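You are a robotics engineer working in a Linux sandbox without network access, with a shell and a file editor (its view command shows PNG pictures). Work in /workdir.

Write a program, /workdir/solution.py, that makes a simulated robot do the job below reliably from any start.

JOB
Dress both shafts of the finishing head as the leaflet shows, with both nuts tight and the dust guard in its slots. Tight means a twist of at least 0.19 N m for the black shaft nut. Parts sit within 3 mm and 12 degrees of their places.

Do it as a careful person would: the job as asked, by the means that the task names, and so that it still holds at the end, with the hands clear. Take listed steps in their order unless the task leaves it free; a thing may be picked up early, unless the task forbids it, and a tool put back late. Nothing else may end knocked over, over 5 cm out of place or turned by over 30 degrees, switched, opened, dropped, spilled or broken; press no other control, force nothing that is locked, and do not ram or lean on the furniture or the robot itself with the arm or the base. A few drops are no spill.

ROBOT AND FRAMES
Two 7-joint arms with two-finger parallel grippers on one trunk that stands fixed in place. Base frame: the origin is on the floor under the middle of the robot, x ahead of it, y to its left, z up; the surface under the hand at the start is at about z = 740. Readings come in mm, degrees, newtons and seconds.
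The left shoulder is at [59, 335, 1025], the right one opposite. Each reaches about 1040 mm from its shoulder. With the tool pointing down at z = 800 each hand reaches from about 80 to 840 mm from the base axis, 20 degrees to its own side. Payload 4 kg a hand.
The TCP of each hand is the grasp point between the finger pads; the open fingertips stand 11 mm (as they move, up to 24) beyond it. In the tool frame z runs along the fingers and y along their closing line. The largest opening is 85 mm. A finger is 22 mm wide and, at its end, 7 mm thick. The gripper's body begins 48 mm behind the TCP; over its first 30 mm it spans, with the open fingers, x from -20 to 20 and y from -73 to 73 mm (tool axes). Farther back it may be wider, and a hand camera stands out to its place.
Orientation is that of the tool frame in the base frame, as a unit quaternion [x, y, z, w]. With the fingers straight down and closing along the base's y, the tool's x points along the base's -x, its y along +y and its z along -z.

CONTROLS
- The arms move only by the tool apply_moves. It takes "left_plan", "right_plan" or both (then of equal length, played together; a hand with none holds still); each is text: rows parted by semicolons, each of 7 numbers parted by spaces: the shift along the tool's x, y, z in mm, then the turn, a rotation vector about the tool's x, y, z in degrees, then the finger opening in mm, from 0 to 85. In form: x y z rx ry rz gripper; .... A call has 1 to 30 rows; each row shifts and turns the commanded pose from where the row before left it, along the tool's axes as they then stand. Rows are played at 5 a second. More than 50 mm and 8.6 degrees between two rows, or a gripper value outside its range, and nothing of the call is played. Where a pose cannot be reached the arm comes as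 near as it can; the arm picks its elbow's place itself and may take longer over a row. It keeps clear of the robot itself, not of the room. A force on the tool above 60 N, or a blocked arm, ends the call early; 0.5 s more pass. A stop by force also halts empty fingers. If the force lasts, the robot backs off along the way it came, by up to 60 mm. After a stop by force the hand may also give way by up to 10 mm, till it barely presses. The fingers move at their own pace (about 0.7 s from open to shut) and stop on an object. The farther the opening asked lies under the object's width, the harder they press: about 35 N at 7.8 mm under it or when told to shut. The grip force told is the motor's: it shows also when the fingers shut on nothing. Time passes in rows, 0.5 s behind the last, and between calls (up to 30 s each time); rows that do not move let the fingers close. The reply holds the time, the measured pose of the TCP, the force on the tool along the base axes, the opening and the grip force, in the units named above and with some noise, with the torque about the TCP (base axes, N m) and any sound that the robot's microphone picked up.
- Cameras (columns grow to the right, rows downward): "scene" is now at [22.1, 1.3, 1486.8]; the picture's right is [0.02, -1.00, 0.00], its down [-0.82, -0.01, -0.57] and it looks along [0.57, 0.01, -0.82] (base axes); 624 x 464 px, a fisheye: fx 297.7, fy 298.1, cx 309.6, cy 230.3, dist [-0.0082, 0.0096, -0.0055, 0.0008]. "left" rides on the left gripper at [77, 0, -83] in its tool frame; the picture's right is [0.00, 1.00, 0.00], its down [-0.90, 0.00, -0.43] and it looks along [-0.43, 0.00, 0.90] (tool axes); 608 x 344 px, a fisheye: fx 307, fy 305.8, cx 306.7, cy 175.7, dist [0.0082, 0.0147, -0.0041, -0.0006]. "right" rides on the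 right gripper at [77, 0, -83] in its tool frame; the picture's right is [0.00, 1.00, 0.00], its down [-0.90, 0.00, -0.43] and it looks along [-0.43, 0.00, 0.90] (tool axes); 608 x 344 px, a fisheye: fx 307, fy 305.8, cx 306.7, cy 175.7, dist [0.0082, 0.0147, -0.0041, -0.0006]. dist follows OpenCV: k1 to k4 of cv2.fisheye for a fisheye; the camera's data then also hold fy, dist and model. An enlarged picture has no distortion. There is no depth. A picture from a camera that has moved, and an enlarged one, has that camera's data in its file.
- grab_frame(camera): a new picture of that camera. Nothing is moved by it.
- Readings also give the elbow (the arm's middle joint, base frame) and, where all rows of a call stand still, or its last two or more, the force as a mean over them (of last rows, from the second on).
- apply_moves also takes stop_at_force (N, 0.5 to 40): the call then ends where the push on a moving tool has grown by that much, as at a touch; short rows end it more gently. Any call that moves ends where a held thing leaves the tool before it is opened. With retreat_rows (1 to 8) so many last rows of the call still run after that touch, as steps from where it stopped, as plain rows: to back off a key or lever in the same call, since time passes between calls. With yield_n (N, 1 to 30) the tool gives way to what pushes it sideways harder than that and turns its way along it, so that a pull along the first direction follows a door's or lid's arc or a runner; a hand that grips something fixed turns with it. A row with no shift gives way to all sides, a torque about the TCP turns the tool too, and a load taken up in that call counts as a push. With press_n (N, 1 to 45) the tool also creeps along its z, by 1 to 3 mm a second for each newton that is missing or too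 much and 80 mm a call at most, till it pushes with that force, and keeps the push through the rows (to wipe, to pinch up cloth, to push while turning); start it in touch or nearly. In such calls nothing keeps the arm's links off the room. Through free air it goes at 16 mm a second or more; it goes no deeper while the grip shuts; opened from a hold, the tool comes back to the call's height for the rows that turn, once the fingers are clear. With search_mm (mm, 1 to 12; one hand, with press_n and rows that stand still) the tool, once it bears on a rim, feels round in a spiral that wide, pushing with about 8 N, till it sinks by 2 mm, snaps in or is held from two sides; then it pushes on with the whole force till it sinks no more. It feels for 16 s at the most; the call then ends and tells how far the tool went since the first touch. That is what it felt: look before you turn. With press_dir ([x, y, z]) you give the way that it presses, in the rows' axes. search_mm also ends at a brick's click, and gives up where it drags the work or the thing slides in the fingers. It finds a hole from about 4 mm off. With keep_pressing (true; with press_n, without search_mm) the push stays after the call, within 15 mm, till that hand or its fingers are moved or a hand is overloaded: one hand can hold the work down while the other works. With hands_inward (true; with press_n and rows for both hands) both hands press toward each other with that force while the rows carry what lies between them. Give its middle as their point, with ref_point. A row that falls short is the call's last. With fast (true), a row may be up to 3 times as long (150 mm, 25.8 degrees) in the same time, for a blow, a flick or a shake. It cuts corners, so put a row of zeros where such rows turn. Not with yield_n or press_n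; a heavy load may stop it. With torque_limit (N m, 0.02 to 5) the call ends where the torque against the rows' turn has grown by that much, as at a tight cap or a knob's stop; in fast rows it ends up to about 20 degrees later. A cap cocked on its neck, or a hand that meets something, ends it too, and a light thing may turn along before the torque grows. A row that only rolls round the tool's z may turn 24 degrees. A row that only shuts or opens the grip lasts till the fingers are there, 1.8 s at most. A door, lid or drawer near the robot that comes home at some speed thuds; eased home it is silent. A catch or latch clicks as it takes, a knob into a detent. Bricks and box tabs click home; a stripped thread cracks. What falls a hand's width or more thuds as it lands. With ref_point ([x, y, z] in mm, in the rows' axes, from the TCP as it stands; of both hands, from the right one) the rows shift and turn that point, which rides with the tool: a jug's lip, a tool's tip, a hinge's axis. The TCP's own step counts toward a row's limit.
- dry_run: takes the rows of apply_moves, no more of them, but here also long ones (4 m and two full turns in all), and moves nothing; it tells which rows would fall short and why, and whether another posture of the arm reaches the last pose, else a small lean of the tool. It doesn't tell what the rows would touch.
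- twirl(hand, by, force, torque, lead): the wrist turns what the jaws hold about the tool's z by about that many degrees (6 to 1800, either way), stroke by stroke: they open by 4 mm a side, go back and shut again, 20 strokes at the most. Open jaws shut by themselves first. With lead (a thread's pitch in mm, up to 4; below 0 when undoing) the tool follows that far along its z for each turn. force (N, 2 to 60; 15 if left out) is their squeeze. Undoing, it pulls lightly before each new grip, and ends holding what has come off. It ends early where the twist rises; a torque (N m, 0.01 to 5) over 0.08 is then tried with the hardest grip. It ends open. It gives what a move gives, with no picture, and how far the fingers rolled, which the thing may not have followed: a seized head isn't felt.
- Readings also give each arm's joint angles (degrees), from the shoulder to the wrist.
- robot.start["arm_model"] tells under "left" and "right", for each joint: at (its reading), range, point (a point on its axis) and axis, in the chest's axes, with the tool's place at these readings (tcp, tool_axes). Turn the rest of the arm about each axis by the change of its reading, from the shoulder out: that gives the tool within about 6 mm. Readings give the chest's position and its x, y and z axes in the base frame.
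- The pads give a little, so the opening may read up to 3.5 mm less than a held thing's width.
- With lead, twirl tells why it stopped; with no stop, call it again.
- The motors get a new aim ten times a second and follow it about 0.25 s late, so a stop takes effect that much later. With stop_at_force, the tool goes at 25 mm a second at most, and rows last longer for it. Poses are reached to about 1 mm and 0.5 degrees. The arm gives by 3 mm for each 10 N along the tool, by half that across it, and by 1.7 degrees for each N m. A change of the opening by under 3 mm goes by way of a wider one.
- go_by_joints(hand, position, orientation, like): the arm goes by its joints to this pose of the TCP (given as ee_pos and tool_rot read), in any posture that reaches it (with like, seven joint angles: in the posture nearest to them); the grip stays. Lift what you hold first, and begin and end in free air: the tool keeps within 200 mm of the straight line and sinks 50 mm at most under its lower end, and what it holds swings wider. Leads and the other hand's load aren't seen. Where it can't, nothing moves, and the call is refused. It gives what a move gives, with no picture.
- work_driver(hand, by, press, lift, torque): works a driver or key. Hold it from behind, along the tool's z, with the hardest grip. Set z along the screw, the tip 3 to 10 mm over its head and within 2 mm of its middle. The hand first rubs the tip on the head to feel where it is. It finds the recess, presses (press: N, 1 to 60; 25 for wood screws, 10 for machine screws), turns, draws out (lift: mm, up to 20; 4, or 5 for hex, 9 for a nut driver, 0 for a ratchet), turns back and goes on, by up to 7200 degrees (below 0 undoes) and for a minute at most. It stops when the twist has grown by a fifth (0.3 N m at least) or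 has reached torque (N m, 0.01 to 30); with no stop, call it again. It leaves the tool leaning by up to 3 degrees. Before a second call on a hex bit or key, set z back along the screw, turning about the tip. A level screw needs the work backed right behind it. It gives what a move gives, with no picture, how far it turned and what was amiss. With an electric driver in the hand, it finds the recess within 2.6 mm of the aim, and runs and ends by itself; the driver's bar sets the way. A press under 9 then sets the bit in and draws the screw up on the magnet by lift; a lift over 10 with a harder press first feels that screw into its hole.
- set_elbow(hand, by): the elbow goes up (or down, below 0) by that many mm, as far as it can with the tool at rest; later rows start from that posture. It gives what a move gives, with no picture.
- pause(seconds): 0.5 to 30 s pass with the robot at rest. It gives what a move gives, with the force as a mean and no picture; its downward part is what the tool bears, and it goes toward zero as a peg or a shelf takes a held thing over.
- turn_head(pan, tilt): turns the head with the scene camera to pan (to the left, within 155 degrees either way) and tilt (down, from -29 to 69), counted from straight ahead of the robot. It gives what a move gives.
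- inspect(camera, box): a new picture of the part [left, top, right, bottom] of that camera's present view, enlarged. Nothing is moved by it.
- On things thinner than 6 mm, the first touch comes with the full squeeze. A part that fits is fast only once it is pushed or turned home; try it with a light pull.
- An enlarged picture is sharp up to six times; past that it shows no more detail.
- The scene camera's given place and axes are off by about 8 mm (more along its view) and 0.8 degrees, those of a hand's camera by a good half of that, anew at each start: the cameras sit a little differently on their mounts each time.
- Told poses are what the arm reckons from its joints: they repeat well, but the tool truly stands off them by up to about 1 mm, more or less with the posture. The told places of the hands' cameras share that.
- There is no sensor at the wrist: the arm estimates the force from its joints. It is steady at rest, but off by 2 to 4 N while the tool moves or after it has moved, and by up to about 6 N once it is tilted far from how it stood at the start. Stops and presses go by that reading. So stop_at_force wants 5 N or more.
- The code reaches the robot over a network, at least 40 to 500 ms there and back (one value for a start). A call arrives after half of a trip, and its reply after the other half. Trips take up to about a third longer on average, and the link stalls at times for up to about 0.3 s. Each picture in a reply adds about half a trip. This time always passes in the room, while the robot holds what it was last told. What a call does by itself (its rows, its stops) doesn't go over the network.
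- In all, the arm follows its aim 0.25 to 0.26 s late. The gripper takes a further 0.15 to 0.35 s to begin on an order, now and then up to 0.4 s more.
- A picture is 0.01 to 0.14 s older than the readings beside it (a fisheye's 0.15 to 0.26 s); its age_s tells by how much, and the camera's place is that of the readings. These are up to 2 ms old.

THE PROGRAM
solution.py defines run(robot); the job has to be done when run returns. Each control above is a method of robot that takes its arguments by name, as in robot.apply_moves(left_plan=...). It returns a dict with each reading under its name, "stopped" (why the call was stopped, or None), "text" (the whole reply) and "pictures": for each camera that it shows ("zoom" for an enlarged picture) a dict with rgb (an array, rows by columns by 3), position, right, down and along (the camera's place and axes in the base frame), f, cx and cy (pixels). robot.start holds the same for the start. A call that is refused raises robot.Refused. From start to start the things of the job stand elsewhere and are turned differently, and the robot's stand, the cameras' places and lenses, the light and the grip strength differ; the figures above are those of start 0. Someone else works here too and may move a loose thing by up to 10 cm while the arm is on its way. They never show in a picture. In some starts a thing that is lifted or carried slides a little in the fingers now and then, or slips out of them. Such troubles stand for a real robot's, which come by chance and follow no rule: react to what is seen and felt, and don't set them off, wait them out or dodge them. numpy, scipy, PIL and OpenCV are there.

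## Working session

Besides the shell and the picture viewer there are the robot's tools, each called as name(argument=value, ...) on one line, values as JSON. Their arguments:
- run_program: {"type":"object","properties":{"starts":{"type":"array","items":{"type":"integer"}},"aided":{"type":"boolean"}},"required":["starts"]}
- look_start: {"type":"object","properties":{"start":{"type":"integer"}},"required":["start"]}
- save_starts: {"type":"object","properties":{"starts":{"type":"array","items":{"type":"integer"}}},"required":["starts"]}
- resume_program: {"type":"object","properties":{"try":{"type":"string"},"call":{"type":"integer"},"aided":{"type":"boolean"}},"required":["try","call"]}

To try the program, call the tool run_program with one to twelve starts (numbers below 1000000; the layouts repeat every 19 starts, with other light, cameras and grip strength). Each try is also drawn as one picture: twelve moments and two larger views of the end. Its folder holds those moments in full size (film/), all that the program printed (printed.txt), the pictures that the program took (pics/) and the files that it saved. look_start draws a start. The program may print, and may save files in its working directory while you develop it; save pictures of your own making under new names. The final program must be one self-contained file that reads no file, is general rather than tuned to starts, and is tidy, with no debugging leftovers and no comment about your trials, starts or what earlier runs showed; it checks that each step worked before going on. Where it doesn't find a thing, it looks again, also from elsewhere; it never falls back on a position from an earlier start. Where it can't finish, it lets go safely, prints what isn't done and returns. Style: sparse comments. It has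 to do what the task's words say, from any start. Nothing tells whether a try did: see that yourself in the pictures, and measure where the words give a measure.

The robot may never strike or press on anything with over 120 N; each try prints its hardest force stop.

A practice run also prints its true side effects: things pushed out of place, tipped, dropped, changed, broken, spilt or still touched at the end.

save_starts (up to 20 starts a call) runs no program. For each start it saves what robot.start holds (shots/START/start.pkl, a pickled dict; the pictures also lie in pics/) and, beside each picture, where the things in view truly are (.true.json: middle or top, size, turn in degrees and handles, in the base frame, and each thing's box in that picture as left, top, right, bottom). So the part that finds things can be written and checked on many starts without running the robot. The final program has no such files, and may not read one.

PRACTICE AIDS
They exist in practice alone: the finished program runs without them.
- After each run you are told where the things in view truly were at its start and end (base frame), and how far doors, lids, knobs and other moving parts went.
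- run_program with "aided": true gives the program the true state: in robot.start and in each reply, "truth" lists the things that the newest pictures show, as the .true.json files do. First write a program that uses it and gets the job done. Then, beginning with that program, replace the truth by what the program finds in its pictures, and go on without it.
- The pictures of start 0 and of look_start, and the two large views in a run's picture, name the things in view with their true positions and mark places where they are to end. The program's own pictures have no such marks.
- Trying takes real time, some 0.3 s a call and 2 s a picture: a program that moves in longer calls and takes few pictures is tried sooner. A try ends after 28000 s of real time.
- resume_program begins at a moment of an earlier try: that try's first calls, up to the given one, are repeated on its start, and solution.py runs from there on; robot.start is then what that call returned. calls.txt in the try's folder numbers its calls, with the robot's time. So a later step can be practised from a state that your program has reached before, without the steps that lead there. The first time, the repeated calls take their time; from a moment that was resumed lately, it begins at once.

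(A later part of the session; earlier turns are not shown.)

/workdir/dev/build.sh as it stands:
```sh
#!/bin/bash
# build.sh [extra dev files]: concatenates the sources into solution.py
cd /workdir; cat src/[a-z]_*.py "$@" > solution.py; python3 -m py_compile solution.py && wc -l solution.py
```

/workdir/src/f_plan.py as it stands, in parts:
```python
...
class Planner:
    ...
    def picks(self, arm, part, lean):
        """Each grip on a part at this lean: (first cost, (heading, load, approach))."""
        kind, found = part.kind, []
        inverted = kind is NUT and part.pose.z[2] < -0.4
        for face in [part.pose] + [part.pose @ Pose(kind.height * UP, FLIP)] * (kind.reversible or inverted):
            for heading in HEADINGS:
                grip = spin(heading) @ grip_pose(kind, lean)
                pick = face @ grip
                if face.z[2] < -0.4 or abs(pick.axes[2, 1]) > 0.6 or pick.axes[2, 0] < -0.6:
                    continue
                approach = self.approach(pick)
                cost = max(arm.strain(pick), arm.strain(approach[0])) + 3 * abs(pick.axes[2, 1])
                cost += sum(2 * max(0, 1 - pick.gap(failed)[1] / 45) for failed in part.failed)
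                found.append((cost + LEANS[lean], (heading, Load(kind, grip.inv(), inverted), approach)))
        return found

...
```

```bash
cd /workdir; cat src/d_arm.py src/e_bench.py
```

```text
# ---------------------------------------------------------------- the robot

WRIST = np.array([0, 0, -310])
TRAVEL_Z, HOP_Z = 260, 320


class Trouble(Exception):
    """A step did not work out."""


class Link:
    """The robot and its newest readings."""

    def __init__(self, robot):
        self.robot, self.readings = robot, dict(robot.start)

    def __call__(self, control, **arguments):
        try:
            reply = getattr(self.robot, control)(**arguments)
        except self.robot.Refused as refusal:
            raise Trouble(f'{control} was refused: {refusal}') from refusal
        if 'left_ee_pos' in reply:
            self.readings = reply
        return reply


class Chain:
    """An arm's kinematics in the base frame; it takes the least joint motion, as the robot does."""

    def __init__(self, start, side):
        model = start['arm_model'][side]
        chest = Pose(start['chest position'], np.array(start['chest axes']).T)
        self.zero, self.limits = np.array(model['at']), np.array(model['range'])
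        self.points, self.axes = chest.out(model['point']), unit(np.array(model['axis']) @ chest.axes.T)
        self.tool = chest @ Pose(model['tcp'], Rotation.from_matrix(np.array(model['tool_axes']).T).as_matrix())
        self.shoulder = self.points[1]

    def forward(self, joints):
        """The tool's pose and the Jacobian (m and radians)."""
        turn, shift, points, axes = np.eye(3), np.zeros(3), [], []
        for point, axis, angle in zip(self.points, self.axes, joints - self.zero):
            points.append(turn @ point + shift), axes.append(turn @ axis)
            turn = turn @ rot(axis * angle)
            shift = points[-1] - turn @ point
        tool = Pose(shift, turn) @ self.tool
        return tool, np.c_[np.cross(axes, tool.p - points) / 1000, axes].T

    def step(self, joints, target, freedom=1.0):
        for _ in range(8):
            tool, jacobian = self.forward(joints)
            error = np.r_[(target.p - tool.p) / 1000, cv2.Rodrigues(target.axes @ tool.axes.T)[0][:, 0]]
            if abs(error).max() < 1e-3:
                return joints
            jacobian = freedom * jacobian
            change = jacobian.T @ np.linalg.solve(jacobian @ jacobian.T + 1e-5 * np.eye(6), error)
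            change = np.degrees(freedom * change)
            joints = joints + change * min(1, 15 / abs(change).max())
        return None

    def slack(self, joints):
        """Degrees left to the nearest joint end, to a straight elbow or to an elbow swung far aside."""
        ends = np.minimum(joints - self.limits[:, 0], self.limits[:, 1] - joints).min()
        return min(ends, joints[3] - 10, 65 - abs(joints[2]))

    def follow(self, joints, poses):
        """The joints after passing through poses, or None where the arm cannot."""
        floor = min(4, self.slack(joints) - 1)
        for pose in poses:
            joints = self.step(joints, pose)
            if joints is None or self.slack(joints) < floor:
                return None
        return joints

    def lead(self, joints, posture, floor):
        """Tool poses above floor that bring the arm near a posture."""
        poses = []
        while joints is not None and len(poses) < 80:
            jacobian = self.forward(joints)[1]
            change = np.linalg.pinv(jacobian, 1e-3) @ jacobian @ (posture - joints)
            poses.append(lifted(self.forward(joints + change * 4 / max(4, *abs(change)))[0], floor))
            before, joints = joints, self.step(joints, poses[-1])
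            if joints is not None and abs(joints - before).max() < 1.5:
                break
        return poses

    def postures(self, target, like):
        """Joints for a pose with the elbow up and the wrist bent either way; the least twisted and nearest first."""
        swing, found = self.axes[0, 2] * bearing(target.out(WRIST) - self.shoulder), []
        for bend in (50, -35):
            joints = np.array([swing, 25, 0, 100, 0, bend, 0])
            for pose in between(self.forward(joints)[0], [target], 60, 12):
                if joints is not None:
                    joints = self.step(joints, pose, np.array([1, 1, 0.3, 1, 1, 1, 1]))
            if joints is not None and self.slack(wrap(joints)) > 4:
                found.append(wrap(joints))
        return sorted(found, key=lambda joints: np.linalg.norm(joints[2::2]) + np.linalg.norm(joints - like) / 3)


def between(start, waypoints, shift, turn):
    """Poses along straight legs, at most shift mm and turn degrees apart."""
    poses = []
    for end in waypoints:
        far, wide = start.gap(end)
        count = int(np.ceil(max(far / shift, wide / turn, 1e-6)))
        poses += [start.toward(end, (k + 1) / count) for k in range(count)]
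        start = end
    return poses


def plan_text(start, poses, opening):
    rows = []
    for pose in poses:
        step = start.inv() @ pose
        rows.append(' '.join(f'{value:.3f}' for value in (*step.p, *rotvec(step.axes), opening)))
        start = pose
    return ';'.join(rows)


class Eye:
    """A camera; frame is where it finds the finishing head in the base frame."""

    def __init__(self, link, name):
        self.link, self.name = link, name
        self.frame, self.mount = Pose(), Pose()
        self.wide = link.robot.start['pictures'][name]

    def view(self, picture):
        return View(picture, self.frame.inv() @ told_pose(picture), self.mount)

    def camera(self):
        return self.frame.inv() @ told_pose(self.wide) @ self.mount

    def glance(self):
        self.wide = self.link('grab_frame', camera=self.name)['pictures'][self.name]
        return self.view(self.wide)

    def look(self, points):
        """An enlarged picture that holds these points."""
        pixels = project(self.wide, self.camera().into(points))
        size = np.array(self.wide['rgb'].shape[1::-1])
        low = np.clip(pixels.min(0), 0, size - 40)
        high = np.clip(pixels.max(0), low + 40, size)
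        reply = self.link('inspect', camera=self.name, box=[int(v) for v in (*low, *high)])
        return self.view(reply['pictures']['zoom'])

    def look_at(self, point, radius):
        return self.look(point + radius * np.vstack([self.camera().axes.T[:2], -self.camera().axes.T[:2]]))


READING_NOISE = np.diag([0.4, 0.4, 0.4, 0.15, 0.15, 0.15]) ** 2


class Arm(Eye):
    """An arm with its hand camera. Its poses are in the finishing head's frame."""

    def __init__(self, link, side):
        super().__init__(link, side)
        self.sign, self.chain = SIDES[side], Chain(link.robot.start, side)
        self.lens = self.measured.inv() @ told_pose(self.wide)
        self.opening, self.parked = 85.0, False
        self.load = None
        self.anchor()

    def reading(self, name):
        return self.link.readings[f'{self.name}_{name}']

    @property
    def measured(self):
        return Pose(self.reading('ee_pos'), Rotation.from_quat(self.reading('tool_rot')).as_matrix())

    @property
    def pose(self):
        return self.frame.inv() @ self.measured

    @property
    def aim(self):
        return self.frame.inv() @ self.commanded

    @property
    def level(self):
        """The height of the load's underside."""
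        return (self.pose @ self.load.held).p[2]

    @property
    def joints(self):
        return np.array(self.reading('joint angles'))

    @property
    def shoulder(self):
        return self.frame.into(self.chain.shoulder)

    def view(self, picture):
        tool = self.frame.inv() @ Pose(self.measured.p, told_pose(picture).axes @ self.lens.axes.T)
        fingers = [tool.out(finger_corners(self.reading('width'), sign)) for sign in (1, -1)]
        return View(picture, tool @ self.lens, self.mount, fingers)

    def camera(self):
        return self.pose @ self.lens @ self.mount

    def strain(self, pose):
        """How awkward a tool pose is for this arm; infinite where it is out of reach."""
        wrist = pose.out(WRIST) - self.shoulder
        span, out = np.linalg.norm(wrist), np.hypot(*wrist[:2])
        if not 275 < span < 729 or out < 150 or pose.z[2] > 0.05:
            return np.inf
        twist = wrap(bearing(pose.axes[:, 1]) + 90 - bearing(wrist))
        across = max(0, -self.sign * bearing(wrist) - 35)
        return max(0, span - 660) / 40 + max(0, 340 - out) / 70 + (twist / 100) ** 2 + across / 25

    def shape(self):
        """The hand and its load as rows of point and radius."""
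        return np.vstack([hand_points(self.opening), *([self.load.points()] if self.load else [])])

    def follow(self, joints, start, waypoints):
        return self.chain.follow(joints, [self.frame @ pose for pose in between(start, waypoints, 60, 12)])

    def anchor(self):
        self.commanded, self.doubt = self.measured, READING_NOISE

    def rest(self):
        """Let the arm settle in free air and weigh its reading against the reckoned command."""
        self.link('pause', seconds=0.5)
        old, seen = self.commanded, self.measured
        far, wide = old.gap(seen)
        if far > 4 or wide > 1.5:
            return self.anchor()
        gain = self.doubt @ np.linalg.inv(self.doubt + READING_NOISE)
        step = gain @ np.r_[seen.p - old.p, rotvec(seen.axes @ old.axes.T)]
        self.commanded = Pose(old.p + step[:3], rot(step[3:]) @ old.axes)
        self.doubt = self.doubt - gain @ self.doubt + 0.1 * READING_NOISE

    def advance(self, commanded):
        lever = np.eye(6)
        lever[:3, 3:] = np.radians(np.cross(np.eye(3), commanded.p - self.commanded.p)).T
        self.commanded, self.doubt = commanded, lever @ self.doubt @ lever.T

    def play(self, poses, **options):
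        """Play rows through these poses; the reply of the last call."""
        poses, self.parked = [self.frame @ pose for pose in poses], False
        for rows in (poses[k:k + 30] for k in range(0, len(poses), 30)):
            plan = plan_text(self.commanded, rows, self.opening)
            reply = self.link('apply_moves', **{f'{self.name}_plan': plan}, **options)
            if "on the row's line" in (reply['stopped'] or ''):
                line = between(self.commanded, rows, 0.3, 1)
                self.advance(min(line, key=lambda pose: np.linalg.norm(pose.p - self.measured.p)))
            elif reply['stopped'] or 'out of reach' in reply['text'] or {'press_n', 'yield_n'} & set(options):
                self.anchor()
            else:
                self.advance(rows[-1])
            if reply['stopped']:
                break
        return reply

    def glide(self, *waypoints, speed=1.0):
        """Move along straight legs, easing in and out of each."""
        start, poses = self.aim, []
        for end in waypoints:
            far, wide = start.gap(end)
            length = max(far / 48, wide / 8.3) / speed
            count = int(np.ceil(length)) + (2 if length > 1 else 1 if length > 0.1 else 0) or 1
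            pace = np.minimum(np.minimum(np.arange(count) + 0.5, count - np.arange(count) - 0.5) / 2, 1)
            poses += [start.toward(end, share) for share in np.cumsum(pace) / pace.sum()]
            start = end
        return self.play(poses)

    def feel(self, target, force):
        """Go slowly to target; whether something stopped the hand on the way."""
        return bool(self.play(between(self.aim, [target], 5, 3), stop_at_force=force)['stopped'])

    def wiggle(self, force, width):
        """Press down and feel round for the way in."""
        down = (-UP @ self.aim.axes).round(4).tolist()
        return self.play([self.aim] * 2, press_n=force, press_dir=down, search_mm=width)

    def twirl(self, by, torque):
        """Turn what is between the fingers along its thread, with the wrist wound back first; why it stopped."""
        roll = self.chain.forward(self.joints)[1][3:, 6]
        wound = self.joints[6] * np.sign(roll @ self.measured.z) + np.sign(by) * 90
        self.glide(*[self.aim @ spin(-share * wound) for share in (0.5, 1)])
        reply = self.link('twirl', hand=self.name, by=by, torque=torque, lead=np.sign(by) * PITCH)
        self.anchor()
        return reply['stopped'] or ''

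    def reaches(self, waypoints):
        """Whether the robot itself says that it gets along these legs."""
        plan = plan_text(self.commanded, [self.frame @ pose for pose in waypoints], self.opening)
        return 'every row is in reach' in self.link('dry_run', **{f'{self.name}_plan': plan})['text']

    def grip(self, opening):
        self.opening = float(np.clip(opening, 0, 85))
        return self.play([self.aim])

    def holds(self, width):
        return abs(self.reading('width') + 1 - width) < 5 and self.reading('grip_force') > 5

    def hop(self, pose, posture):
        """Go by the joints to a pose high in free air; whether the robot found a way."""
        target = self.frame @ pose
        try:
            reply = self.link('go_by_joints', hand=self.name, position=target.p.tolist(), like=posture.tolist(),
                              orientation=Rotation.from_matrix(target.axes).as_quat().tolist())
        except Trouble:
            return False
        self.parked = False
        self.anchor()
        if reply['stopped']:
            raise Trouble(f'the {self.name} arm was stopped: {reply["stopped"]}')
        return True

    def unwind(self, posture):
        """Lead the arm by rows toward a posture, high in free air."""
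        poses = self.chain.lead(self.joints, posture, BENCH_Z + HOP_Z + 20)
        self.play(between(self.aim, [self.frame.inv() @ pose for pose in poses], 45, 8.3))


# ---------------------------------------------------------------- what is on the bench

# Colours beside the board's wood: log red/green, log blue/green, their tolerance, range of log brightness.
PALETTE = {
    'wood': (0, 0, 0.06, -0.7, 0.25), 'table': (-0.26, 0.22, 0.035, -0.4, 0.2), 'teal': (-0.62, 0.32, 0.1, -0.8, 0),
    'steel': (-0.16, 0.26, 0.035, -0.1, 0.7), 'dark': (-0.14, 0.27, 0.05, -1.3, -0.5),
    'cream': (-0.11, 0.14, 0.035, 0, 0.5), 'orange': (0.36, -0.38, 0.1, -0.5, 0.15),
    'red': (0.7, 0.1, 0.12, -1.2, -0.5), 'blue': (-0.62, 0.7, 0.11, -0.8, -0.2),
    'brass': (0.06, -0.56, 0.08, -0.6, 0.35), 'green': (-0.68, -0.18, 0.11, -0.6, 0.05),
}
# How a part may lie (flat, leaning, on edge, upside down), with its handicap on a ledge and on the level.
ATTITUDES = [([UP], 0.03, 0), (cone([14, 28, 42, 56]), 0, 0.2), (cone([75, 90]), 0.05, 0.1),
             (cone([180, 165, 150]), 0.2, 0.2)]


def shades(view):
    """Log red/green, log blue/green and log brightness of each pixel."""
    level = np.log(cv2.GaussianBlur(view.rgb.astype(np.float32), (0, 0), 1) + 12)
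    return np.dstack([level[..., 0] - level[..., 1], level[..., 2] - level[..., 1], level[..., 1]])


def wood_shade(view, shade):
    pixels = view.project(grid(np.arange(-150, 135, 5), np.arange(-350, 350, 5), [0]))
    seen = view.sample(shade, pixels[None])[0][view.shows(pixels)]
    wood = seen[(abs(seen[:, 0] - 0.15) < 0.13) & (abs(seen[:, 1] + 0.25) < 0.14)]
    return np.median(wood, 0) if len(wood) > 60 else np.array([0.15, -0.25, 4.95])


def colour_misfits(view):
    """For each colour of the palette, how far off it each pixel is; strong colours may be stronger still."""
    shade = shades(view)
    red, blue, light = np.moveaxis(shade - wood_shade(view, shade), -1, 0)
    misfits = {}
    for name, (r, b, width, low, high) in PALETTE.items():
        strength = np.hypot(r, b)
        gain = np.clip((red * r + blue * b) / strength ** 2, 1, 1.7) if strength > 0.5 else 1
        misfits[name] = (np.hypot(red - gain * r, blue - gain * b) / (gain * width)) ** 2
        misfits[name] += ((light - np.clip(light, low, high)) / 0.12) ** 2
    return misfits


def colour_mask(view, kind):
    """Where a picture could be showing this kind of part."""
    return colour_misfits(view)[kind.colour] < 25


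def colour_share(view, mask, kind, pose):
    """How much of a part's outer face shows its colour."""
    top = pose.into(view.camera.p)[2] > kind.height / 2
    radius = (kind.radius + kind.bore) / 2 if kind.bore else kind.radius - 6
    pixels = view.project(pose.out(circle(radius, top * (kind.grip_floor or kind.height), 30)[:, :3]))
    return view.sample(mask.astype(np.float32), pixels[None])[0].mean()


def on_ledge(kind, pose):
    return np.ptp(floor_height(pose.out(kind.middle) + circle(kind.radius + 6, 0, 24)[:, :3])) > 0


def grounded(kind, pose):
    """A part's pose, raised if the fit has it sunk into the bench."""
    points = pose.out(kind.hull)
    gap = (points[:, 2] - floor_height(points)).min()
    return pose.shifted(-gap * UP) if -3 < gap < 1.5 else pose


def identify(views, mask, kind, middle, radius, enough):
    """The best (credit, pose) for a part near middle; mask holds its colour in the last view."""
    best = 0.0, None
    for axes, *handicaps in ATTITUDES[:3 if kind.reversible else 4]:
        fit, pose = locate(views, kind, middle, radius, axes)
        if pose is None or colour_share(views[-1], mask, kind, pose) < 0.4:
            continue
        credit = fit - handicaps[not on_ledge(kind, pose)]
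        best = max(best, (credit, pose), key=lambda item: item[0])
        if best[0] > enough and (len(axes) > 1 or not on_ledge(kind, best[1])):
            break
    return best


@dataclass(eq=False)
class Part:
    kind: Kind
    pose: Pose
    credit: float = 0.0             # how well it was last seen
    failed: list = field(default_factory=list)      # grips that came to nothing
    dropped: bool = False

    @property
    def middle(self):
        return self.pose.out(self.kind.middle)

    @property
    def on_edge(self):
        return abs(self.pose.z[2]) < 0.35


class Bench:
    """Where things are, in the finishing head's frame."""

    def __init__(self):
        self.parts = []
        self.stacks = {side: [] for side in SIDES}
        self.guard = None
        self.leaflet = None

    def seat(self, side):
        return COLLAR_Z + sum(part.kind.height for part in self.stacks[side])

    def fitted(self):
        return [part for stack in self.stacks.values() for part in stack]

    def loose(self, kind):
        return [part for part in self.parts if part.kind is kind]

    def wanted(self, kind):
        return KIT.count(kind) - sum(part.kind is kind for part in self.fitted())

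    def shaft_hulls(self):
        """Hulls of the shafts and of what is on them."""
        hulls = []
        for side, sign in SIDES.items():
            hulls.append(circle(21, COLLAR_Z, 12, y=sign * SHAFT_Y)[:, :3])
            hulls.append(grid([-7, 7], sign * SHAFT_Y + np.array([-7, 7]), [COLLAR_Z, SQUARE_TOP[side] + STUD]))
        return hulls + [part.pose.out(1.04 * part.kind.hull) for part in self.fitted()]

    def survey(self, view):
        """Note the loose parts that a picture shows, and return them."""
        misfits, free, seen = colour_misfits(view), view.open.copy(), []
        least = np.minimum(np.min(list(misfits.values()), axis=0), 9)
        beyond = np.ones_like(free)
        view.paint(beyond, corners(((TABLE[0][0], -700, TABLE_Z), (400, TABLE[1][1], 20))))
        free[beyond > 0] = 0
        for hull in [corners(TRAY), self.leaflet.out(corners(LEAFLET_STAND)), self.guard.pose.out(GUARD.hull),
                     *self.shaft_hulls()]:
            view.paint(free, hull)
        for part in self.parts:
            pixels = view.project(part.pose.out(part.kind.hull))
            if view.shows(pixels).all() and view.sample(free, pixels[None]).all():
                part.credit *= 0.3
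        xs, ys = np.arange(-230, 340, 2.0), np.arange(-600, 420, 2.0)
        plane = grid(xs, ys, [5])
        pixels = view.project(plane).reshape(len(ys), len(xs), 2)
        inside = view.shows(pixels)
        for kind in sorted(set(KIT), key=lambda kind: (-kind.radius, kind.name)):
            mask = misfits[kind.colour] <= least
            size = int(kind.radius) // 2 * 2 + 1
            disc = cv2.getStructuringElement(cv2.MORPH_ELLIPSE, (size, size)).astype(np.float32)
            flat = view.sample((mask & (free > 0)).astype(np.float32), pixels) * inside
            fill = cv2.filter2D(flat, -1, disc / disc.sum(), borderType=cv2.BORDER_CONSTANT)
            for _ in range(self.wanted(kind) and self.wanted(kind) + 5):
                if fill.max() < 0.3:
                    break
                middle = plane[fill.argmax()]
                fill[np.linalg.norm(plane - middle, axis=1).reshape(fill.shape) < 1.6 * kind.radius] = 0
                if view.shows(view.project(middle + circle(0.8 * kind.radius, 0, 12)[:, :3])).mean() < 0.8:
                    continue
                credit, pose = identify([view], misfits[kind.colour] < least + 4, kind, middle,
                                        0.4 * kind.radius + 4, 0.58)
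                if credit > 0.4:
                    view.paint(free, pose.out(1.06 * kind.hull))
                    seen.append(self.note(kind, pose, credit))
        for kind in set(KIT):
            for surplus in sorted(self.loose(kind), key=lambda part: -part.credit)[self.wanted(kind):]:
                self.parts.remove(surplus)
        return [part for part in seen if part in self.parts]

    def note(self, kind, pose, credit):
        near = [part for part in self.loose(kind) if np.linalg.norm(part.middle - pose.out(kind.middle)) < 28]
        part = near[0] if near else Part(kind, pose)
        if credit >= part.credit:
            part.pose, part.credit = pose, credit
        if not near:
            self.parts.append(part)
        return part

    def obstacles(self, skip):
        """Each obstacle's bounding corners and distance function, with a margin for what is unsure."""
        boxes = [(Pose(), TABLE, 0), (Pose(), (np.add(BOARD[0], -1.5), np.add(BOARD[1], (1.5, 1.5, 0))), 0),
                 (Pose(), PLATE, 2), (Pose(), HOUSING, 2), (Pose(), TRAY, 3),
                 (Pose(), ((-60, -1200, -14), (600, TRAY[0][1], 160)), 0),
                 (Pose(), ((SLOT_X - 7, -SLOT_Y - 12, 0), (SLOT_X + 7, SLOT_Y + 12, SLOT_Z)), 1),
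                 (self.leaflet, LEAFLET_STAND, 8)]
        boxes += [(Pose([0, sign * SHAFT_Y, 0]), ((-6, -6, 0), (6, 6, SQUARE_TOP[side] + STUD)), 2)
                  for side, sign in SIDES.items()]
        found = [(pose.out(corners(box)), lambda points, pose=pose, box=box, margin=margin:
                  box_distance(pose.into(points), *box) - margin) for pose, box, margin in boxes]
        found += [(part.pose.out(part.kind.hull), lambda points, part=part, margin=margin:
                   part.kind.distance(part.pose.into(points)) - margin)
                  for parts, margin in ((self.parts, 2), ([self.guard], 5), (self.fitted(), 0))
                  for part in parts if part is not skip]
        return found

    def clearance(self, poses, points, skip=None, cap=12):
        """For each tool pose, the room left round these points (rows of x, y, z, radius), cap at most."""
        placed = np.array([pose.out(points[:, :3]) for pose in poses])
        room = np.full(placed.shape[:2], float(cap))
        radii = np.broadcast_to(points[:, 3], room.shape)
        reach = (radii + cap + 8)[..., None]
        low, high = placed - reach, placed + reach
        lowest, highest = low.min((0, 1)), high.max((0, 1))
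        for hull, distance in self.obstacles(skip):
            if (highest > hull.min(0)).all() and (lowest < hull.max(0)).all():
                near = ((high > hull.min(0)) & (low < hull.max(0))).all(-1)
                room[near] = np.minimum(room[near], distance(placed[near]) - radii[near])
        return room.min(1)


def find_head(view):
    """The middle of the largest teal patch at bench height, in the base frame."""
    xs, ys = np.arange(250, 950, 4.0), np.arange(-600, 600, 4.0)
    plane = grid(xs, ys, [BENCH_Z + 20])
    red, blue, _ = np.moveaxis(view.sample(shades(view), view.project(plane).reshape(len(ys), len(xs), 2)), -1, 0)
    teal = (red < -0.28) & (abs(blue - 0.08) < 0.17)
    fill = cv2.blur(teal.astype(np.float32), (29, 61)) - cv2.blur(teal.astype(np.float32), (59, 91))
    return plane[fill.argmax()] - [8, 0, 20] if fill.max() > 0.25 else None


def find_leaflet(view):
    lean = rot([0, LEAFLET_LEAN, 0])
    guesses = [Pose([230, 90, TABLE_Z], rot([0, 0, turn]) @ lean) for turn in range(-21, 22, 3)]
    poses = [refine([view], leaflet_outline, pose, converge(8, 1, 10), (30, 30, 1, 0.3, 0.3, 5))
             for pose in match(view, leaflet_outline, guesses, 160, 0.2)[:4]]
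    best = max(poses, key=lambda pose: support(view, leaflet_outline, pose), default=None)
    return best if best and support(view, leaflet_outline, best) > 0.5 else None


def fit_head(views, seed):
    """The head's pose and the number of views that bear it out; the views get their camera's true mount."""
    for view in views:
        view.mount = Pose()
    guesses = match(seed, head_outline, [spin(turn) for turn in (-2, 0, 2)], 40, 1.0)
    if not guesses:
        return None, 0
    spreads = (6, 6, 5, 5, 4, 4, 3, 3, 2, 2, 1.5, 1, 0.7, 0.5, 0.4, 0.3)
    head = refine(views, head_outline, guesses[0], spreads, (20, 20, 10, 0.01, 0.01, 5), (8, 8, 8, 0.6, 0.6, 0.6))
    return head, sum(support(view, head_outline, head) > 0.6 for view in views)


def find_guard(view, guess, slack):
    """The guard's pose near a guess, or None; slack is as for refine."""
    guesses = [guess.shifted([0, y, z]) @ Pose(axes=rot([turn, 0, 0])) for y, z, turn in
               grid([0, -5, 5], [0, -5, 5, 10], [0, -3, 3]) if abs(z) <= slack[2] and abs(turn) <= slack[3]]
    poses = [refine([view], GUARD.outline, pose, converge(3, 0.3, 10), slack) for pose in guesses]
    best = max(poses, key=lambda pose: support(view, GUARD.outline, pose) - pose.gap(guess)[0] / 100)
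    return best if support(view, GUARD.outline, best) > 0.45 else None


def find_held(view, kind, expected):
    """(support, pose) of a part in the fingers; where it is not as expected, it may have slid or turned."""
    guesses = match(view, kind.round_outline, [expected], 8, 2.0)
    slack = (4, 4, 0.05, 0.05, 0.05, 1) if kind is NUT else (4, 4, 1.5, 2, 2, 20)
    fit, pose = settle([view], kind, guesses[0], slack) if guesses else (0, None)
    if fit > 0.6:
        return fit, pose
    middle = expected @ Pose(kind.middle)
    guesses = [middle.shifted(-sunk * UP) @ Pose(axes=tipping(axis)) @ Pose(-kind.middle)
               for axis in cone([0, 12, 24, 36]) for sunk in (0, 6)]
    fits = [settle([view], kind, guess) for guess in match(view, kind.round_outline, guesses, 14, 1.5)[:4]]
    return max([(fit + 0.08, pose), *fits], key=lambda item: item[0])


def find_on_shaft(view, kind, seat, top):
    """(support, pose) of the part of this kind that sits on a shaft between seat and top."""
    mask = colour_mask(view, kind)
    view.paint(view.open, seat.out(grid([-6.5, 6.5], [-6.5, 6.5], [kind.height, top - seat.p[2]])))
    guesses = [seat.shifted(z * UP) for z in np.arange(0, top - seat.p[2], 1.5)]
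    guesses.sort(key=lambda pose: -support(view, kind.round_outline, pose, 1.0))
    fits = [settle([view], kind, pose, (0.4, 0.4, 2, 2, 2, 1), square=False) for pose in [seat, *guesses[:3]]]
    return max((fit for fit in fits if colour_share(view, mask, kind, fit[1]) > 0.4),
               key=lambda item: item[0], default=(0.0, None))
```

```bash
cd /workdir; sed -i 's/inverted = kind is NUT and part.pose.z\[2\] < -0.4/inverted = bool(kind is NUT and part.pose.z[2] < -0.4)/' src/f_plan.py; bash dev/build.sh; cat dev/t33.py; time python3 dev/t33.py 3 4 5
```

```text
1985 solution.py
import sys; argv=sys.argv; sys.argv=argv[:1]
exec(open('/workdir/dev/t16.py').read())
for lay in map(int,argv[1:]):
    arms,b=world(lay); b.parts=[]
    for st in STEPS[:7]:
        for side,k in zip(SIDES,st): b.stacks[side].append(Part(k,shaft(side,b.seat(side))))
    for p in ((-100,20),(20,200),(-190,100),(-80,-200)):
        part=Part(NUT,Pose([*p,16+floor_height(np.array([[*p,0.]]))[0]],FLIP),1); b.parts=[part]; pl=Planner(b); out=[]
        for k in range(3):
            t=time.time(); r=pl.plan(arms,[part],'left')
            if not r: out.append('NONE'); break
            pick=r.approach[-1]; end=r.goal@r.load.held.inv()
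            part.pose=end@pick.inv()@part.pose
            out.append('%s relay%d inv%d lean %.0f->%.0f cost %.1f tilt %.0f low %.1f (%.0fs)|'%(r.arm.name,r.relay,r.load.inverted,angle_between(pick.z,-UP),angle_between(end.z,-UP),r.cost,angle_between(part.pose.z,UP),part.pose.out(NUT.hull)[:,2].min(),time.time()-t))
        print(lay,p,*out,flush=True)
3 (-100, 20) left relay1 inv1 lean 55->35 cost 1.8 tilt 90 low 0.9 (3s)| NONE
3 (20, 200) left relay1 inv1 lean 55->35 cost 1.6 tilt 90 low 0.9 (3s)| NONE
3 (-190, 100) left relay1 inv1 lean 55->35 cost 3.1 tilt 90 low 1.1 (4s)| NONE
3 (-80, -200) left relay1 inv1 lean 55->35 cost 1.8 tilt 90 low 0.9 (3s)| NONE
4 (-100, 20) left relay1 inv1 lean 40->50 cost 1.2 tilt 90 low 0.9 (2s)| left relay1 inv0 lean 35->55 cost 1.8 tilt 0 low 1.0 (0s)| left relay0 inv0 lean 0->0 cost 3.8 tilt 0 low 173.3 (0s)|
4 (20, 200) left relay1 inv1 lean 40->50 cost 1.2 tilt 90 low 1.0 (1s)| left relay1 inv0 lean 35->55 cost 1.8 tilt 0 low 1.0 (0s)| left relay0 inv0 lean 0->0 cost 3.8 tilt 0 low 173.3 (0s)|
4 (-190, 100) left relay1 inv1 lean 40->50 cost 1.9 tilt 90 low 1.0 (3s)| left relay1 inv0 lean 35->55 cost 1.8 tilt 0 low 1.0 (0s)| left relay0 inv0 lean 0->0 cost 3.8 tilt 0 low 173.3 (0s)|
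4 (-80, -200) left relay1 inv1 lean 40->50 cost 1.4 tilt 90 low 0.9 (2s)| left relay1 inv0 lean 35->55 cost 1.8 tilt 0 low 1.0 (1s)| left relay0 inv0 lean 0->0 cost 3.8 tilt 0 low 173.3 (1s)|
5 (-100, 20) left relay1 inv1 lean 40->50 cost 1.1 tilt 90 low 0.9 (1s)| NONE
5 (20, 200) left relay1 inv1 lean 40->50 cost 1.2 tilt 90 low 1.1 (3s)| NONE
5 (-190, 100) left relay1 inv1 lean 40->50 cost 2.3 tilt 90 low 0.9 (4s)| NONE
5 (-80, -200) left relay1 inv1 lean 40->50 cost 1.6 tilt 90 low 0.9 (1s)| NONE
real	0m54.096s
user	0m53.040s
sys	0m0.074s
```

```bash
cd /workdir; cat dev/xd.py; cat dev/x6.py; cat dev/mockall.sh; cat src/b_models.py
```

```text
# ======== development hooks
import pickle, time, os, functools, traceback
np.set_printoptions(precision=1, suppress=True, linewidth=200)
DEV = {'job': None, 'calls': 0, 'pics': 0}
_log = open('log.txt', 'w')
def log(*a, show=False):
    job = DEV['job']; t = job.link.readings.get('time_s', 0) if job else 0
    line = '[%d %.0fs cpu%.0f p%d] ' % (DEV['calls'], t, time.process_time(), DEV['pics']) + ' '.join(str(x) for x in a)
    _log.write(line + '\n'); _log.flush()
    if show: print(line)
def fmt(p):
    return 'None' if p is None else '%s tilt %.1f yaw %.0f' % (p.p, angle_between(p.z, UP), bearing(p.axes[:, 0]))
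_call = Link.__call__
def _logged(self, control, **k):
    DEV['calls'] += 1
    r = _call(self, control, **k)
    if control in ('inspect', 'grab_frame'): DEV['pics'] += 1
    extra = [l[:200] for l in r['text'].split('\n') if l.strip() and not l.startswith(('stopped', 'left_', 'right_', 'chest', 'head pan', 'time_s', 'left joints', 'right joints'))]
    if control == 'dry_run': log('    dry', r['text'][:300].replace('\n', ' | '))
    elif control not in ('inspect', 'grab_frame', 'pause', 'turn_head'):
        hand = k.get('hand') or ('left' if 'left_plan' in k else 'right'); arm = [a for a in DEV['job'].arms if a.name == hand][0]
        log('   ', control, hand[0], {a: b for a, b in k.items() if 'plan' not in a and a not in ('hand', 'position', 'orientation', 'like')} or '', arm.pose.p, 'F', np.array(arm.reading('ft_force')), 'w', arm.reading('width'), arm.reading('grip_force'), 'j', arm.joints.round().astype(int), (r['stopped'] or '')[:75], *[e for e in extra if not e.startswith('played')])
    return r
Link.__call__ = _logged
_tinit = Trouble.__init__
def _tr(self, *a):
    _tinit(self, *a)
    log('TROUBLE', a[0], show='refused' not in a[0])
Trouble.__init__ = _tr
def spy(owner, name, text):
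    f = getattr(owner, name) if owner else globals()[name]
    def g(*a, **k):
        r = f(*a, **k); text(r, *a, **k); return r
    setattr(owner, name, g) if owner else globals().__setitem__(name, g)
def keepview(v, name, *more):
    pickle.dump(((v.picture, v.told.p, v.told.axes, v.mount.p, v.mount.axes, v.open), [(m.p, m.axes) if isinstance(m, Pose) else m for m in more]), open('v%03d_%s.pkl' % (DEV['pics'], name), 'wb'))
spy(None, 'fit_head', lambda r, vs, seed: log('head', fmt(r[0]), r[1], seed.mount.p, [round(support(v, head_outline, r[0]), 2) for v in vs] if r[0] else ''))
spy(None, 'find_guard', lambda r, v, g, sl: (log('guard', r and r.p, r and rotvec(r.axes), 'guess', g.p, r and round(support(v, GUARD.outline, r), 2)), keepview(v, 'guard', r, g)))
spy(None, 'find_held', lambda r, v, k, e: (log('held', k.name, '%.2f' % r[0], r[1] and (r[1].p - e.p), r[1] and rotvec(r[1].axes @ e.axes.T)), keepview(v, 'held', k.name, r[1], e)))
spy(None, 'find_on_shaft', lambda r, v, k, s, t: (log('seat', k.name, '%.2f' % r[0], r[1] and (r[1].p - s.p), r[1] and angle_between(r[1].z, UP).round(1)), keepview(v, 'seat', k.name, r[1], s)))
spy(Worker, 'examine', lambda r, s, a, p: log('examined', r.kind.name, a.name, fmt(r.pose), '%.2f' % r.credit))
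spy(Worker, 'survey', lambda r, s: log('survey', *['%s%s%.2f' % (p.kind.colour, p.middle.round().astype(int), p.credit) for p in s.bench.parts]))
spy(Planner, 'plan', lambda r, s, a, p, side: log('plan', p[0].kind.name, side, r and (r.arm.name, 'relay' * r.relay, round(r.cost, 1), 'lean %.0f' % angle_between(r.load.held.z, -UP), r.part.middle, r.goal.p)))
_identify = identify
def identify(views, mask, kind, middle, radius, enough):
    r = _identify(views, mask, kind, middle, radius, enough)
    if len(views) > 1: keepview(views[0], 'ex0', kind.name, r[1], Pose(middle)); keepview(views[1], 'ex1', kind.name, r[1], Pose(middle))
    return r
def pk(p): return p and (p.p, p.axes)
def up(p): return p and Pose(*p)
KINDS = {k.name: k for k in KIT}
def save(job):
    b = job.bench; P = lambda q: (q.kind.name, pk(q.pose), q.credit)
    pickle.dump(dict(parts=[P(q) for q in b.parts], stacks={s: [P(q) for q in v] for s, v in b.stacks.items()}, guard=pk(b.guard.pose), leaflet=pk(b.leaflet), left=job.left,
                     scene=(pk(job.scene.frame), job.scene.wide), arms=[(pk(a.frame), pk(a.mount), pk(a.commanded), a.opening, a.parked) for a in job.arms], start=DEV['start'], calls=DEV['calls']), open('ck%04d.pkl' % DEV['calls'], 'wb'))
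def load(job, c):
    b = job.bench; P = lambda q: Part(KINDS[q[0]], up(q[1]), q[2])
    b.parts = [P(q) for q in c['parts']]; b.stacks = {s: [P(q) for q in v] for s, v in c['stacks'].items()}; b.guard = Part(GUARD, up(c['guard'])); b.leaflet = up(c['leaflet']); job.left = c['left']
    job.scene.frame, job.scene.wide = up(c['scene'][0]), c['scene'][1]
    for a, t in zip(job.arms, c['arms']): a.frame, a.mount, a.commanded, a.opening, a.parked = up(t[0]), up(t[1]), up(t[2]), t[3], t[4]
    DEV['calls'] = c['calls']
class Fake:
    def __init__(s, robot, start): s.r = robot; s.start = start
    def __getattr__(s, k): return getattr(s.r, k)
_persist = Job.persist
def persist(self, task, *a):
    save(self); log('=====', self.left[0])
    if DEV.get('stop') is not None and 17 - len(self.left) >= DEV['stop']: raise Trouble('dev stop')
    _persist(self, task, *a)
Job.persist = persist
_jinit = Job.__init__
def jinit(self, robot):
    if robot.start.get('time_s', 0) > 0:
        c = pickle.load(open(DEV['resume'], 'rb')); DEV['start'] = c['start']
        _jinit(self, Fake(robot, c['start'])); load(self, c); self.link.readings = robot.start if 'left_ee_pos' in robot.start else self.link.readings; DEV['job'] = self
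        self.link('pause', seconds=0.5)
        done = 17 - len(self.left)
        def work():
            for side, kind in [(s, k) for step in STEPS for s, k in zip(SIDES, step)][done:]: self.persist(self.fit, kind, side)
            self.persist(self.fit_guard)
        self.work = work
    else:
        DEV['start'] = dict(robot.start); DEV['job'] = self; _jinit(self, robot)
Job.__init__ = jinit
_run = run
def run(robot):
    try: _run(robot)
    except Exception: log(traceback.format_exc()); print('CRASH', *traceback.format_exc().split('\n')[-5:])
    log('end', show=True)

spy(Planner, 'drag', lambda r, s, a, p, side: log('dragplan', p.middle, r and (r[0].name, float(r[1]), r[2][1].z, r[2][1].axes[:, 1], r[2][3].p - r[2][1].p), show=True))
def work(self):
    for arm in self.arms:
        arm.glide(lifted(arm.aim, BENCH_Z + HOP_Z + 10)); self.park(arm)
    P=[-47,14,0,89,-2,52,3]
    cases=[(1,[11,6,2,109,-136,-64,81],[40,20,0,100,0,30,0]),(1,[85,6,-2,110,-135,-70,71],[40,10,0,100,0,70,0]),(1,[85,6,-2,110,-135,-70,71],P),(1,[29,31,-20,87,-54,35,85],P),
      (1,[15,53,72,37,125,-95,-175],[14,53,7,33,36,87,-20]),(1,[-69,7,-45,98,-5,66,41],[8,6,-1,109,-135,-65,81]),(0,[7,5,-12,104,149,-68,-89],[30,20,0,90,0,40,0]),(0,[1,17,-48,114,-83,-18,85],P)]
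    for h,a,b in cases:
        arm=self.arms[h]; self.park(self.arms[1-h]); a,b=np.array(a,float),np.array(b,float)
        if not arm.hop(arm.chain.forward(a)[0],a): log('no start',show=True); continue
        j0=arm.joints; poses=arm.chain.lead(j0,b,BENCH_Z+HOP_Z+20); j=j0
        for p in poses: j=arm.chain.step(j,p)
        t=self.link.readings['time_s']
        arm.unwind(b)
        log(j0.round(),'want',b,'model',j.round(),'real',arm.joints.round(),len(poses),'%.0fs'%(self.link.readings['time_s']-t),self.link.readings['text'][:120].replace('\n',' | '),show=True)
Job.work=work
cd /workdir; python3 dev/mock.py 0 2 4 6 8 10 12 14 16 18 > /tmp/o1 2>&1 &  python3 dev/mock.py 1 3 5 7 9 11 13 15 17 > /tmp/o2 2>&1; wait; cat /tmp/o1 /tmp/o2 | cut -c1-${1:-400}


# ---------------------------------------------------------------- shapes of the kit

RAY_STEPS = np.array([0.7, 1.5, 3, 5, 8, 12, 17, 23, 30, 40])


@dataclass(eq=False)
class Kind:
    """A part turned about its z axis; its origin is the middle of its underside."""
    name: str
    colour: str
    profile: list                   # (radius, z) up the outside
    bore: float = 0                 # radius of a round hole; 0 for the square one
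    marks: list = field(default_factory=list)
    rough: float = 0                # unevenness of the rim
    hub: bool = False               # gripped by a raised hub
    reversible: bool = True

    def __post_init__(self):
        self.radii, self.levels = np.array(self.profile, float).T
        self.radius, self.height = self.radii.max(), self.levels[-1]
        self.grip_radius = self.radii[-1] if self.hub else self.radius
        self.grip_floor = self.levels[-2] if self.hub else 0.0
        self.middle = np.array([0, 0, self.height / 2])
        rings = [(r, z, self.rough if r > self.radius - 4 else 0) for r, z in self.profile]
        rings += [(r, z, 0) for r, z in self.marks]
        if self.bore:
            rings += [(self.bore + 0.7, z, 0) for z in (0, self.height)]
            rings += [(self.bore, z, 0) for z in (0.8, self.height - 0.8)]
        edges = [(circle(r, z, 24 if r < 12 else 40), rough) for r, z, rough in rings]
        self.edges = np.vstack([np.c_[e, np.full(len(e), rough)] for e, rough in edges])
        square = np.vstack([rectangle(0, 0, z, 6.7, 6.7, 10) for z in (0, self.height)])
        self.square = np.c_[square, np.zeros(len(square))]
        shell = self.profile + [(share * self.radii[0], 0) for share in (0.5, 0.75)]
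        self.hull = np.vstack([circle(r, z, 20)[:, :3] for r, z in shell])

    def solid(self, points):
        r, z = np.hypot(points[..., 0], points[..., 1]), points[..., 2]
        if self.bore:
            wall = r > self.bore + 0.9 * (abs(z - self.height / 2) > self.height / 2 - 0.8) + 0.1
        else:
            wall = abs(points[..., :2]).max(-1) > 6.8
        outer = np.interp(z, self.levels + 1e-3 * np.arange(len(self.levels)), self.radii)
        return wall & (r < outer - 0.1) & (z > 0.1) & (z < self.height - 0.1)

    def outline(self, eye, square=True):
        """Edge samples seen from eye: point, tangent, unevenness."""
        edges = [self.edges]
        if square and not self.bore:
            edges.append(self.square)
        reach = np.hypot(*eye[:2])
        if reach > 2 * self.radius:
            low, high = self.levels[self.radii == self.radius][[0, -1]]
            for sign in (1, -1):
                turn = rot([0, 0, bearing(eye) + sign * np.degrees(np.arccos(self.radius / reach))])
                side = segment(turn @ [self.radius, 0, low], turn @ [self.radius, 0, high], 5)
                edges.append(np.c_[side, np.full(5, self.rough)])
        edges = np.vstack(edges)
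        rays = edges[:, None, :3] + RAY_STEPS[:, None] * unit(eye - edges[:, :3])[:, None]
        return edges[~self.solid(rays).any(1)]

    def round_outline(self, eye):
        return self.outline(eye, square=False)

    def distance(self, points):
        if not self.hub:
            return cylinder_distance(points, self.radius, 0, self.height)
        return np.minimum(cylinder_distance(points, self.radius, 0, self.grip_floor),
                          cylinder_distance(points, self.grip_radius, 0, self.height))


def puck(radius, height, chamfer):
    return [(radius - chamfer, 0), (radius, chamfer), (radius, height - chamfer), (radius - chamfer, height)]


def wheel(name, colour, radius, thickness, marks=(), rough=0.0):
    profile = puck(radius, thickness, 3) + [(16, thickness), (16, thickness + 12)]
    return Kind(name, colour, profile, marks=[(16, 0), *marks], rough=rough, hub=True, reversible=False)


FLANGE = Kind('steel flange', 'steel', puck(24, 9, 0.9), bore=9.1)
SPACER = Kind('orange spacer', 'orange', puck(16, 12, 0.8), bore=9)
RED = Kind('red scouring drum', 'red', puck(29, 32, 1), marks=[(16, 0), (16, 32)])
BLUE = Kind('blue scouring drum', 'blue', puck(29, 32, 1), marks=[(16, 0), (16, 32)])
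BRASS = Kind('brass edge burnisher', 'brass', puck(27, 18, 1), marks=[(16, 0), (16, 18)])
BRISTLE = wheel('black bristle wheel', 'dark', 51, 20, [(30, 0), (30, 20.8)], 1.0)
MOP = wheel('white cloth mop', 'cream', 47, 18, [(r, z) for r in (24, 32, 40) for z in (0, 18)], 1.0)
FELT = wheel('green felt wheel', 'green', 40, 16)
NUT = Kind('black shaft nut', 'dark', [(12, 0), (12, 5), (17.6, 5), (17.6, 15.2), (17, 16)], bore=5.2,
           rough=0.4, reversible=False)

# The leaflet's steps 2 to 9: what goes on the left (scour) and the right (polish) shaft.
STEPS = [(FLANGE, FLANGE), (RED, BRISTLE), (SPACER, SPACER), (BLUE, MOP),
         (SPACER, SPACER), (BRASS, FELT), (FLANGE, FLANGE), (NUT, NUT)]
KIT = [kind for step in STEPS for kind in step]

# The head's frame: on the board midway between the shafts, x toward the guard.
BENCH_Z = 754
SHAFT_Y, COLLAR_Z = 68, 40
SQUARE_TOP = {'left': 160, 'right': 168}
STUD = 21.3
THREAD, PITCH = 10.3, 1.5           # a nut meets the thread this far over its stack
SLOT_X, SLOT_Y, SLOT_Z = 59, 50, 28
BOARD = ((-160, -360, -14), (140, 360, 0))
PLATE = ((-51, -125, 0), (67, 125, 8))
HOUSING = ((-33, -105, 0), (33, 105, 34))
TABLE = ((-220, -1200, -54), (600, 400, -14))
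TRAY = ((50, -640, -14), (420, -390, 12))
TABLE_Z = BOARD[0][2]
CLIPS, SLOTS = Pose([107, 0, 0]), Pose([SLOT_X, 0, 9])      # the guard in its rack, and where it belongs
LEAFLET_STAND = ((0, -211, 0), (200, 211, 301))       # along the leaning sheet, with its back leg
LEAFLET_LEAN = 30.5


def head_outline(eye):
    edges, blockers = [], []
    for side, sign in SIDES.items():
        y, top = sign * SHAFT_Y, SQUARE_TOP[side]
        edges += [circle(20, COLLAR_Z, 40, y=y), circle(4, top + STUD, 20, y=y),
                  rectangle(0, y, top, 6, 6, 4),
                  rectangle(SLOT_X, sign * SLOT_Y, SLOT_Z, 6.6, 12.1, 5),
                  rectangle(SLOT_X, sign * SLOT_Y, SLOT_Z, 2.4, 8.2, 5)]
        edges += [segment((i, y + j, COLLAR_Z), (i, y + j, top), 10) for i in (-6, 6) for j in (-6, 6)]
        blockers += [((-5.8, y - 5.8, 0), (5.8, y + 5.8, top - 0.1)),
                     ((-4.5, y - 4.5, 0), (4.5, y + 4.5, top + STUD - 1))]
    edges = np.vstack(edges)
    rays = edges[:, None, :3] + np.arange(2, 170, 4)[:, None] * unit(eye - edges[:, :3])[:, None]
    hidden = np.any([(box_distance(rays, *box) < 0).any(1) for box in blockers], axis=0)
    return np.c_[edges, np.zeros(len(edges))][~hidden]


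class Guard:
    """The dust guard, standing on its two tabs across x."""
    name, height, grip_radius = 'dust guard', 104.5, 2.2
    box = (-2.5, -100, 0), (2.5, 100, height)
    hull, middle = corners(box), np.mean(box, 0)

    def distance(self, points):
        return box_distance(points, *self.box)

    def outline(self, eye):
        near = 2.5 * np.sign(eye[0])
        edges = [segment((x, -92, self.height), (x, 92, self.height), 30) for x in (-2.5, 2.5)]
        edges += [segment((near, a, 19), (near, b, 19), 8) for a, b in ((-92, -60), (-40, 40), (60, 92))]
        for sign in (1, -1):
            faces = (near, -near) if sign * eye[1] > 100 else (near,)
            edges += [segment((x, sign * 100, 27), (x, sign * 100, 96), 20) for x in faces]
            corner = circle(8, 0, 24)[:6]
            edges += [np.c_[np.full(6, x), sign * (92 + corner[:, 0]), self.height - 8 + corner[:, 1],
                            np.zeros(6), sign * corner[:, 3], corner[:, 4]] for x in faces]
            edges += [segment((near, sign * y, 3), (near, sign * y, 18), 4) for y in (42, 58)]
        edges = np.vstack(edges)
        return np.c_[edges, np.full(len(edges), 0.2)]


GUARD = Guard()


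def leaflet_outline(eye):
    ends = [(0, y, z) for y, z in ((-211, 0), (211, 0), (211, 301), (-211, 301))]
    return np.c_[np.vstack([segment(ends[k - 1], ends[k], 40) for k in range(4)]), np.ones(160)]


def station_outline(eye):
    tops = [rectangle(*np.mean(box, 0)[:2], box[1][2], *np.ptp(box, axis=0)[:2] / 2, count)
            for box, count in ((BOARD, 40), (PLATE, 12))]
    edges = np.vstack(tops)
    return np.vstack([np.c_[edges, np.full(len(edges), 0.5)], head_outline(eye)])


# ---------------------------------------------------------------- shape of the hand

PAD_HALF = 11


def finger_tip(opening):
    """How far the fingertips stand beyond the TCP."""
    return np.sqrt(57.5 ** 2 - (opening / 2 - 5.5) ** 2) - 33


def finger_corners(opening, sign):
    tip = finger_tip(opening)
    pad = grid([-12, 12], sign * (opening / 2 + np.array([-0.5, 8])), [tip + 1, tip - 38])
    link = grid([-14, 14], sign * (opening / 2 + np.array([0, 30])), [tip - 38, tip - 50])
    return np.vstack([pad, link])


def box_points(xs, ys, zs, spacing):
    """Rows of point and radius over the faces of a box."""
    points = grid(*[np.linspace(a, b, 2 + int(abs(b - a) / spacing - 1e-6)) for a, b in (xs, ys, zs)])
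    faces = ((points == points.min(0)) | (points == points.max(0))).any(1)
    return np.c_[points[faces], np.zeros(faces.sum())]


def finger_points(opening):
    tip, y = finger_tip(opening), opening / 2
    one = np.vstack([box_points((-PAD_HALF, PAD_HALF), (y, y + 7.5), (tip - 7, tip), 7.5),
                     box_points((-PAD_HALF, PAD_HALF), (y, y + 13), (tip - 38, tip - 8), 10)])
    return np.vstack([one, one * [1, -1, 1, 1]])


def body_points(opening):
    tip, y = finger_tip(opening), opening / 2
    knuckles = np.array([(0, y + 14, tip - 48, 16), (0, y / 2 + 37, -52, 15), (0, y / 2 + 20, -50, 20),
                         (0, y / 4 + 48, -76, 15)])
    palm = box_points((-20, 20), (-36, 36), (-100, -49), 11)
    camera = box_points((-12, 12), (-12, 12), (-12, 12), 9)
    camera[:, :3] = Pose([82, 0, -94], rot([0, -25, 0])).out(camera[:, :3])
    rest = [(0, 0, -z, 40) for z in range(130, 250, 28)] + [(0, 0, -270, 50), (0, 0, -310, 55)]
    rest += [(36 * np.cos(a), 36 * np.sin(a), -103, 3) for a in np.arange(14) * np.pi / 7]
    rest += [(-40, 0, -94, 19), (-40, 0, -108, 19), (45, 0, -116, 7), (58, 0, -109, 7)]
    rest += [(56, side, -148, 19) for side in (-30, 0, 30)]
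    return np.vstack([knuckles, knuckles * [1, -1, 1, 1], palm, camera, rest])


def hand_points(opening):
    """The hand as rows of point and radius, with a margin round its body."""
    return np.vstack([finger_points(opening), body_points(opening) + [0, 0, 0, 4]])
```

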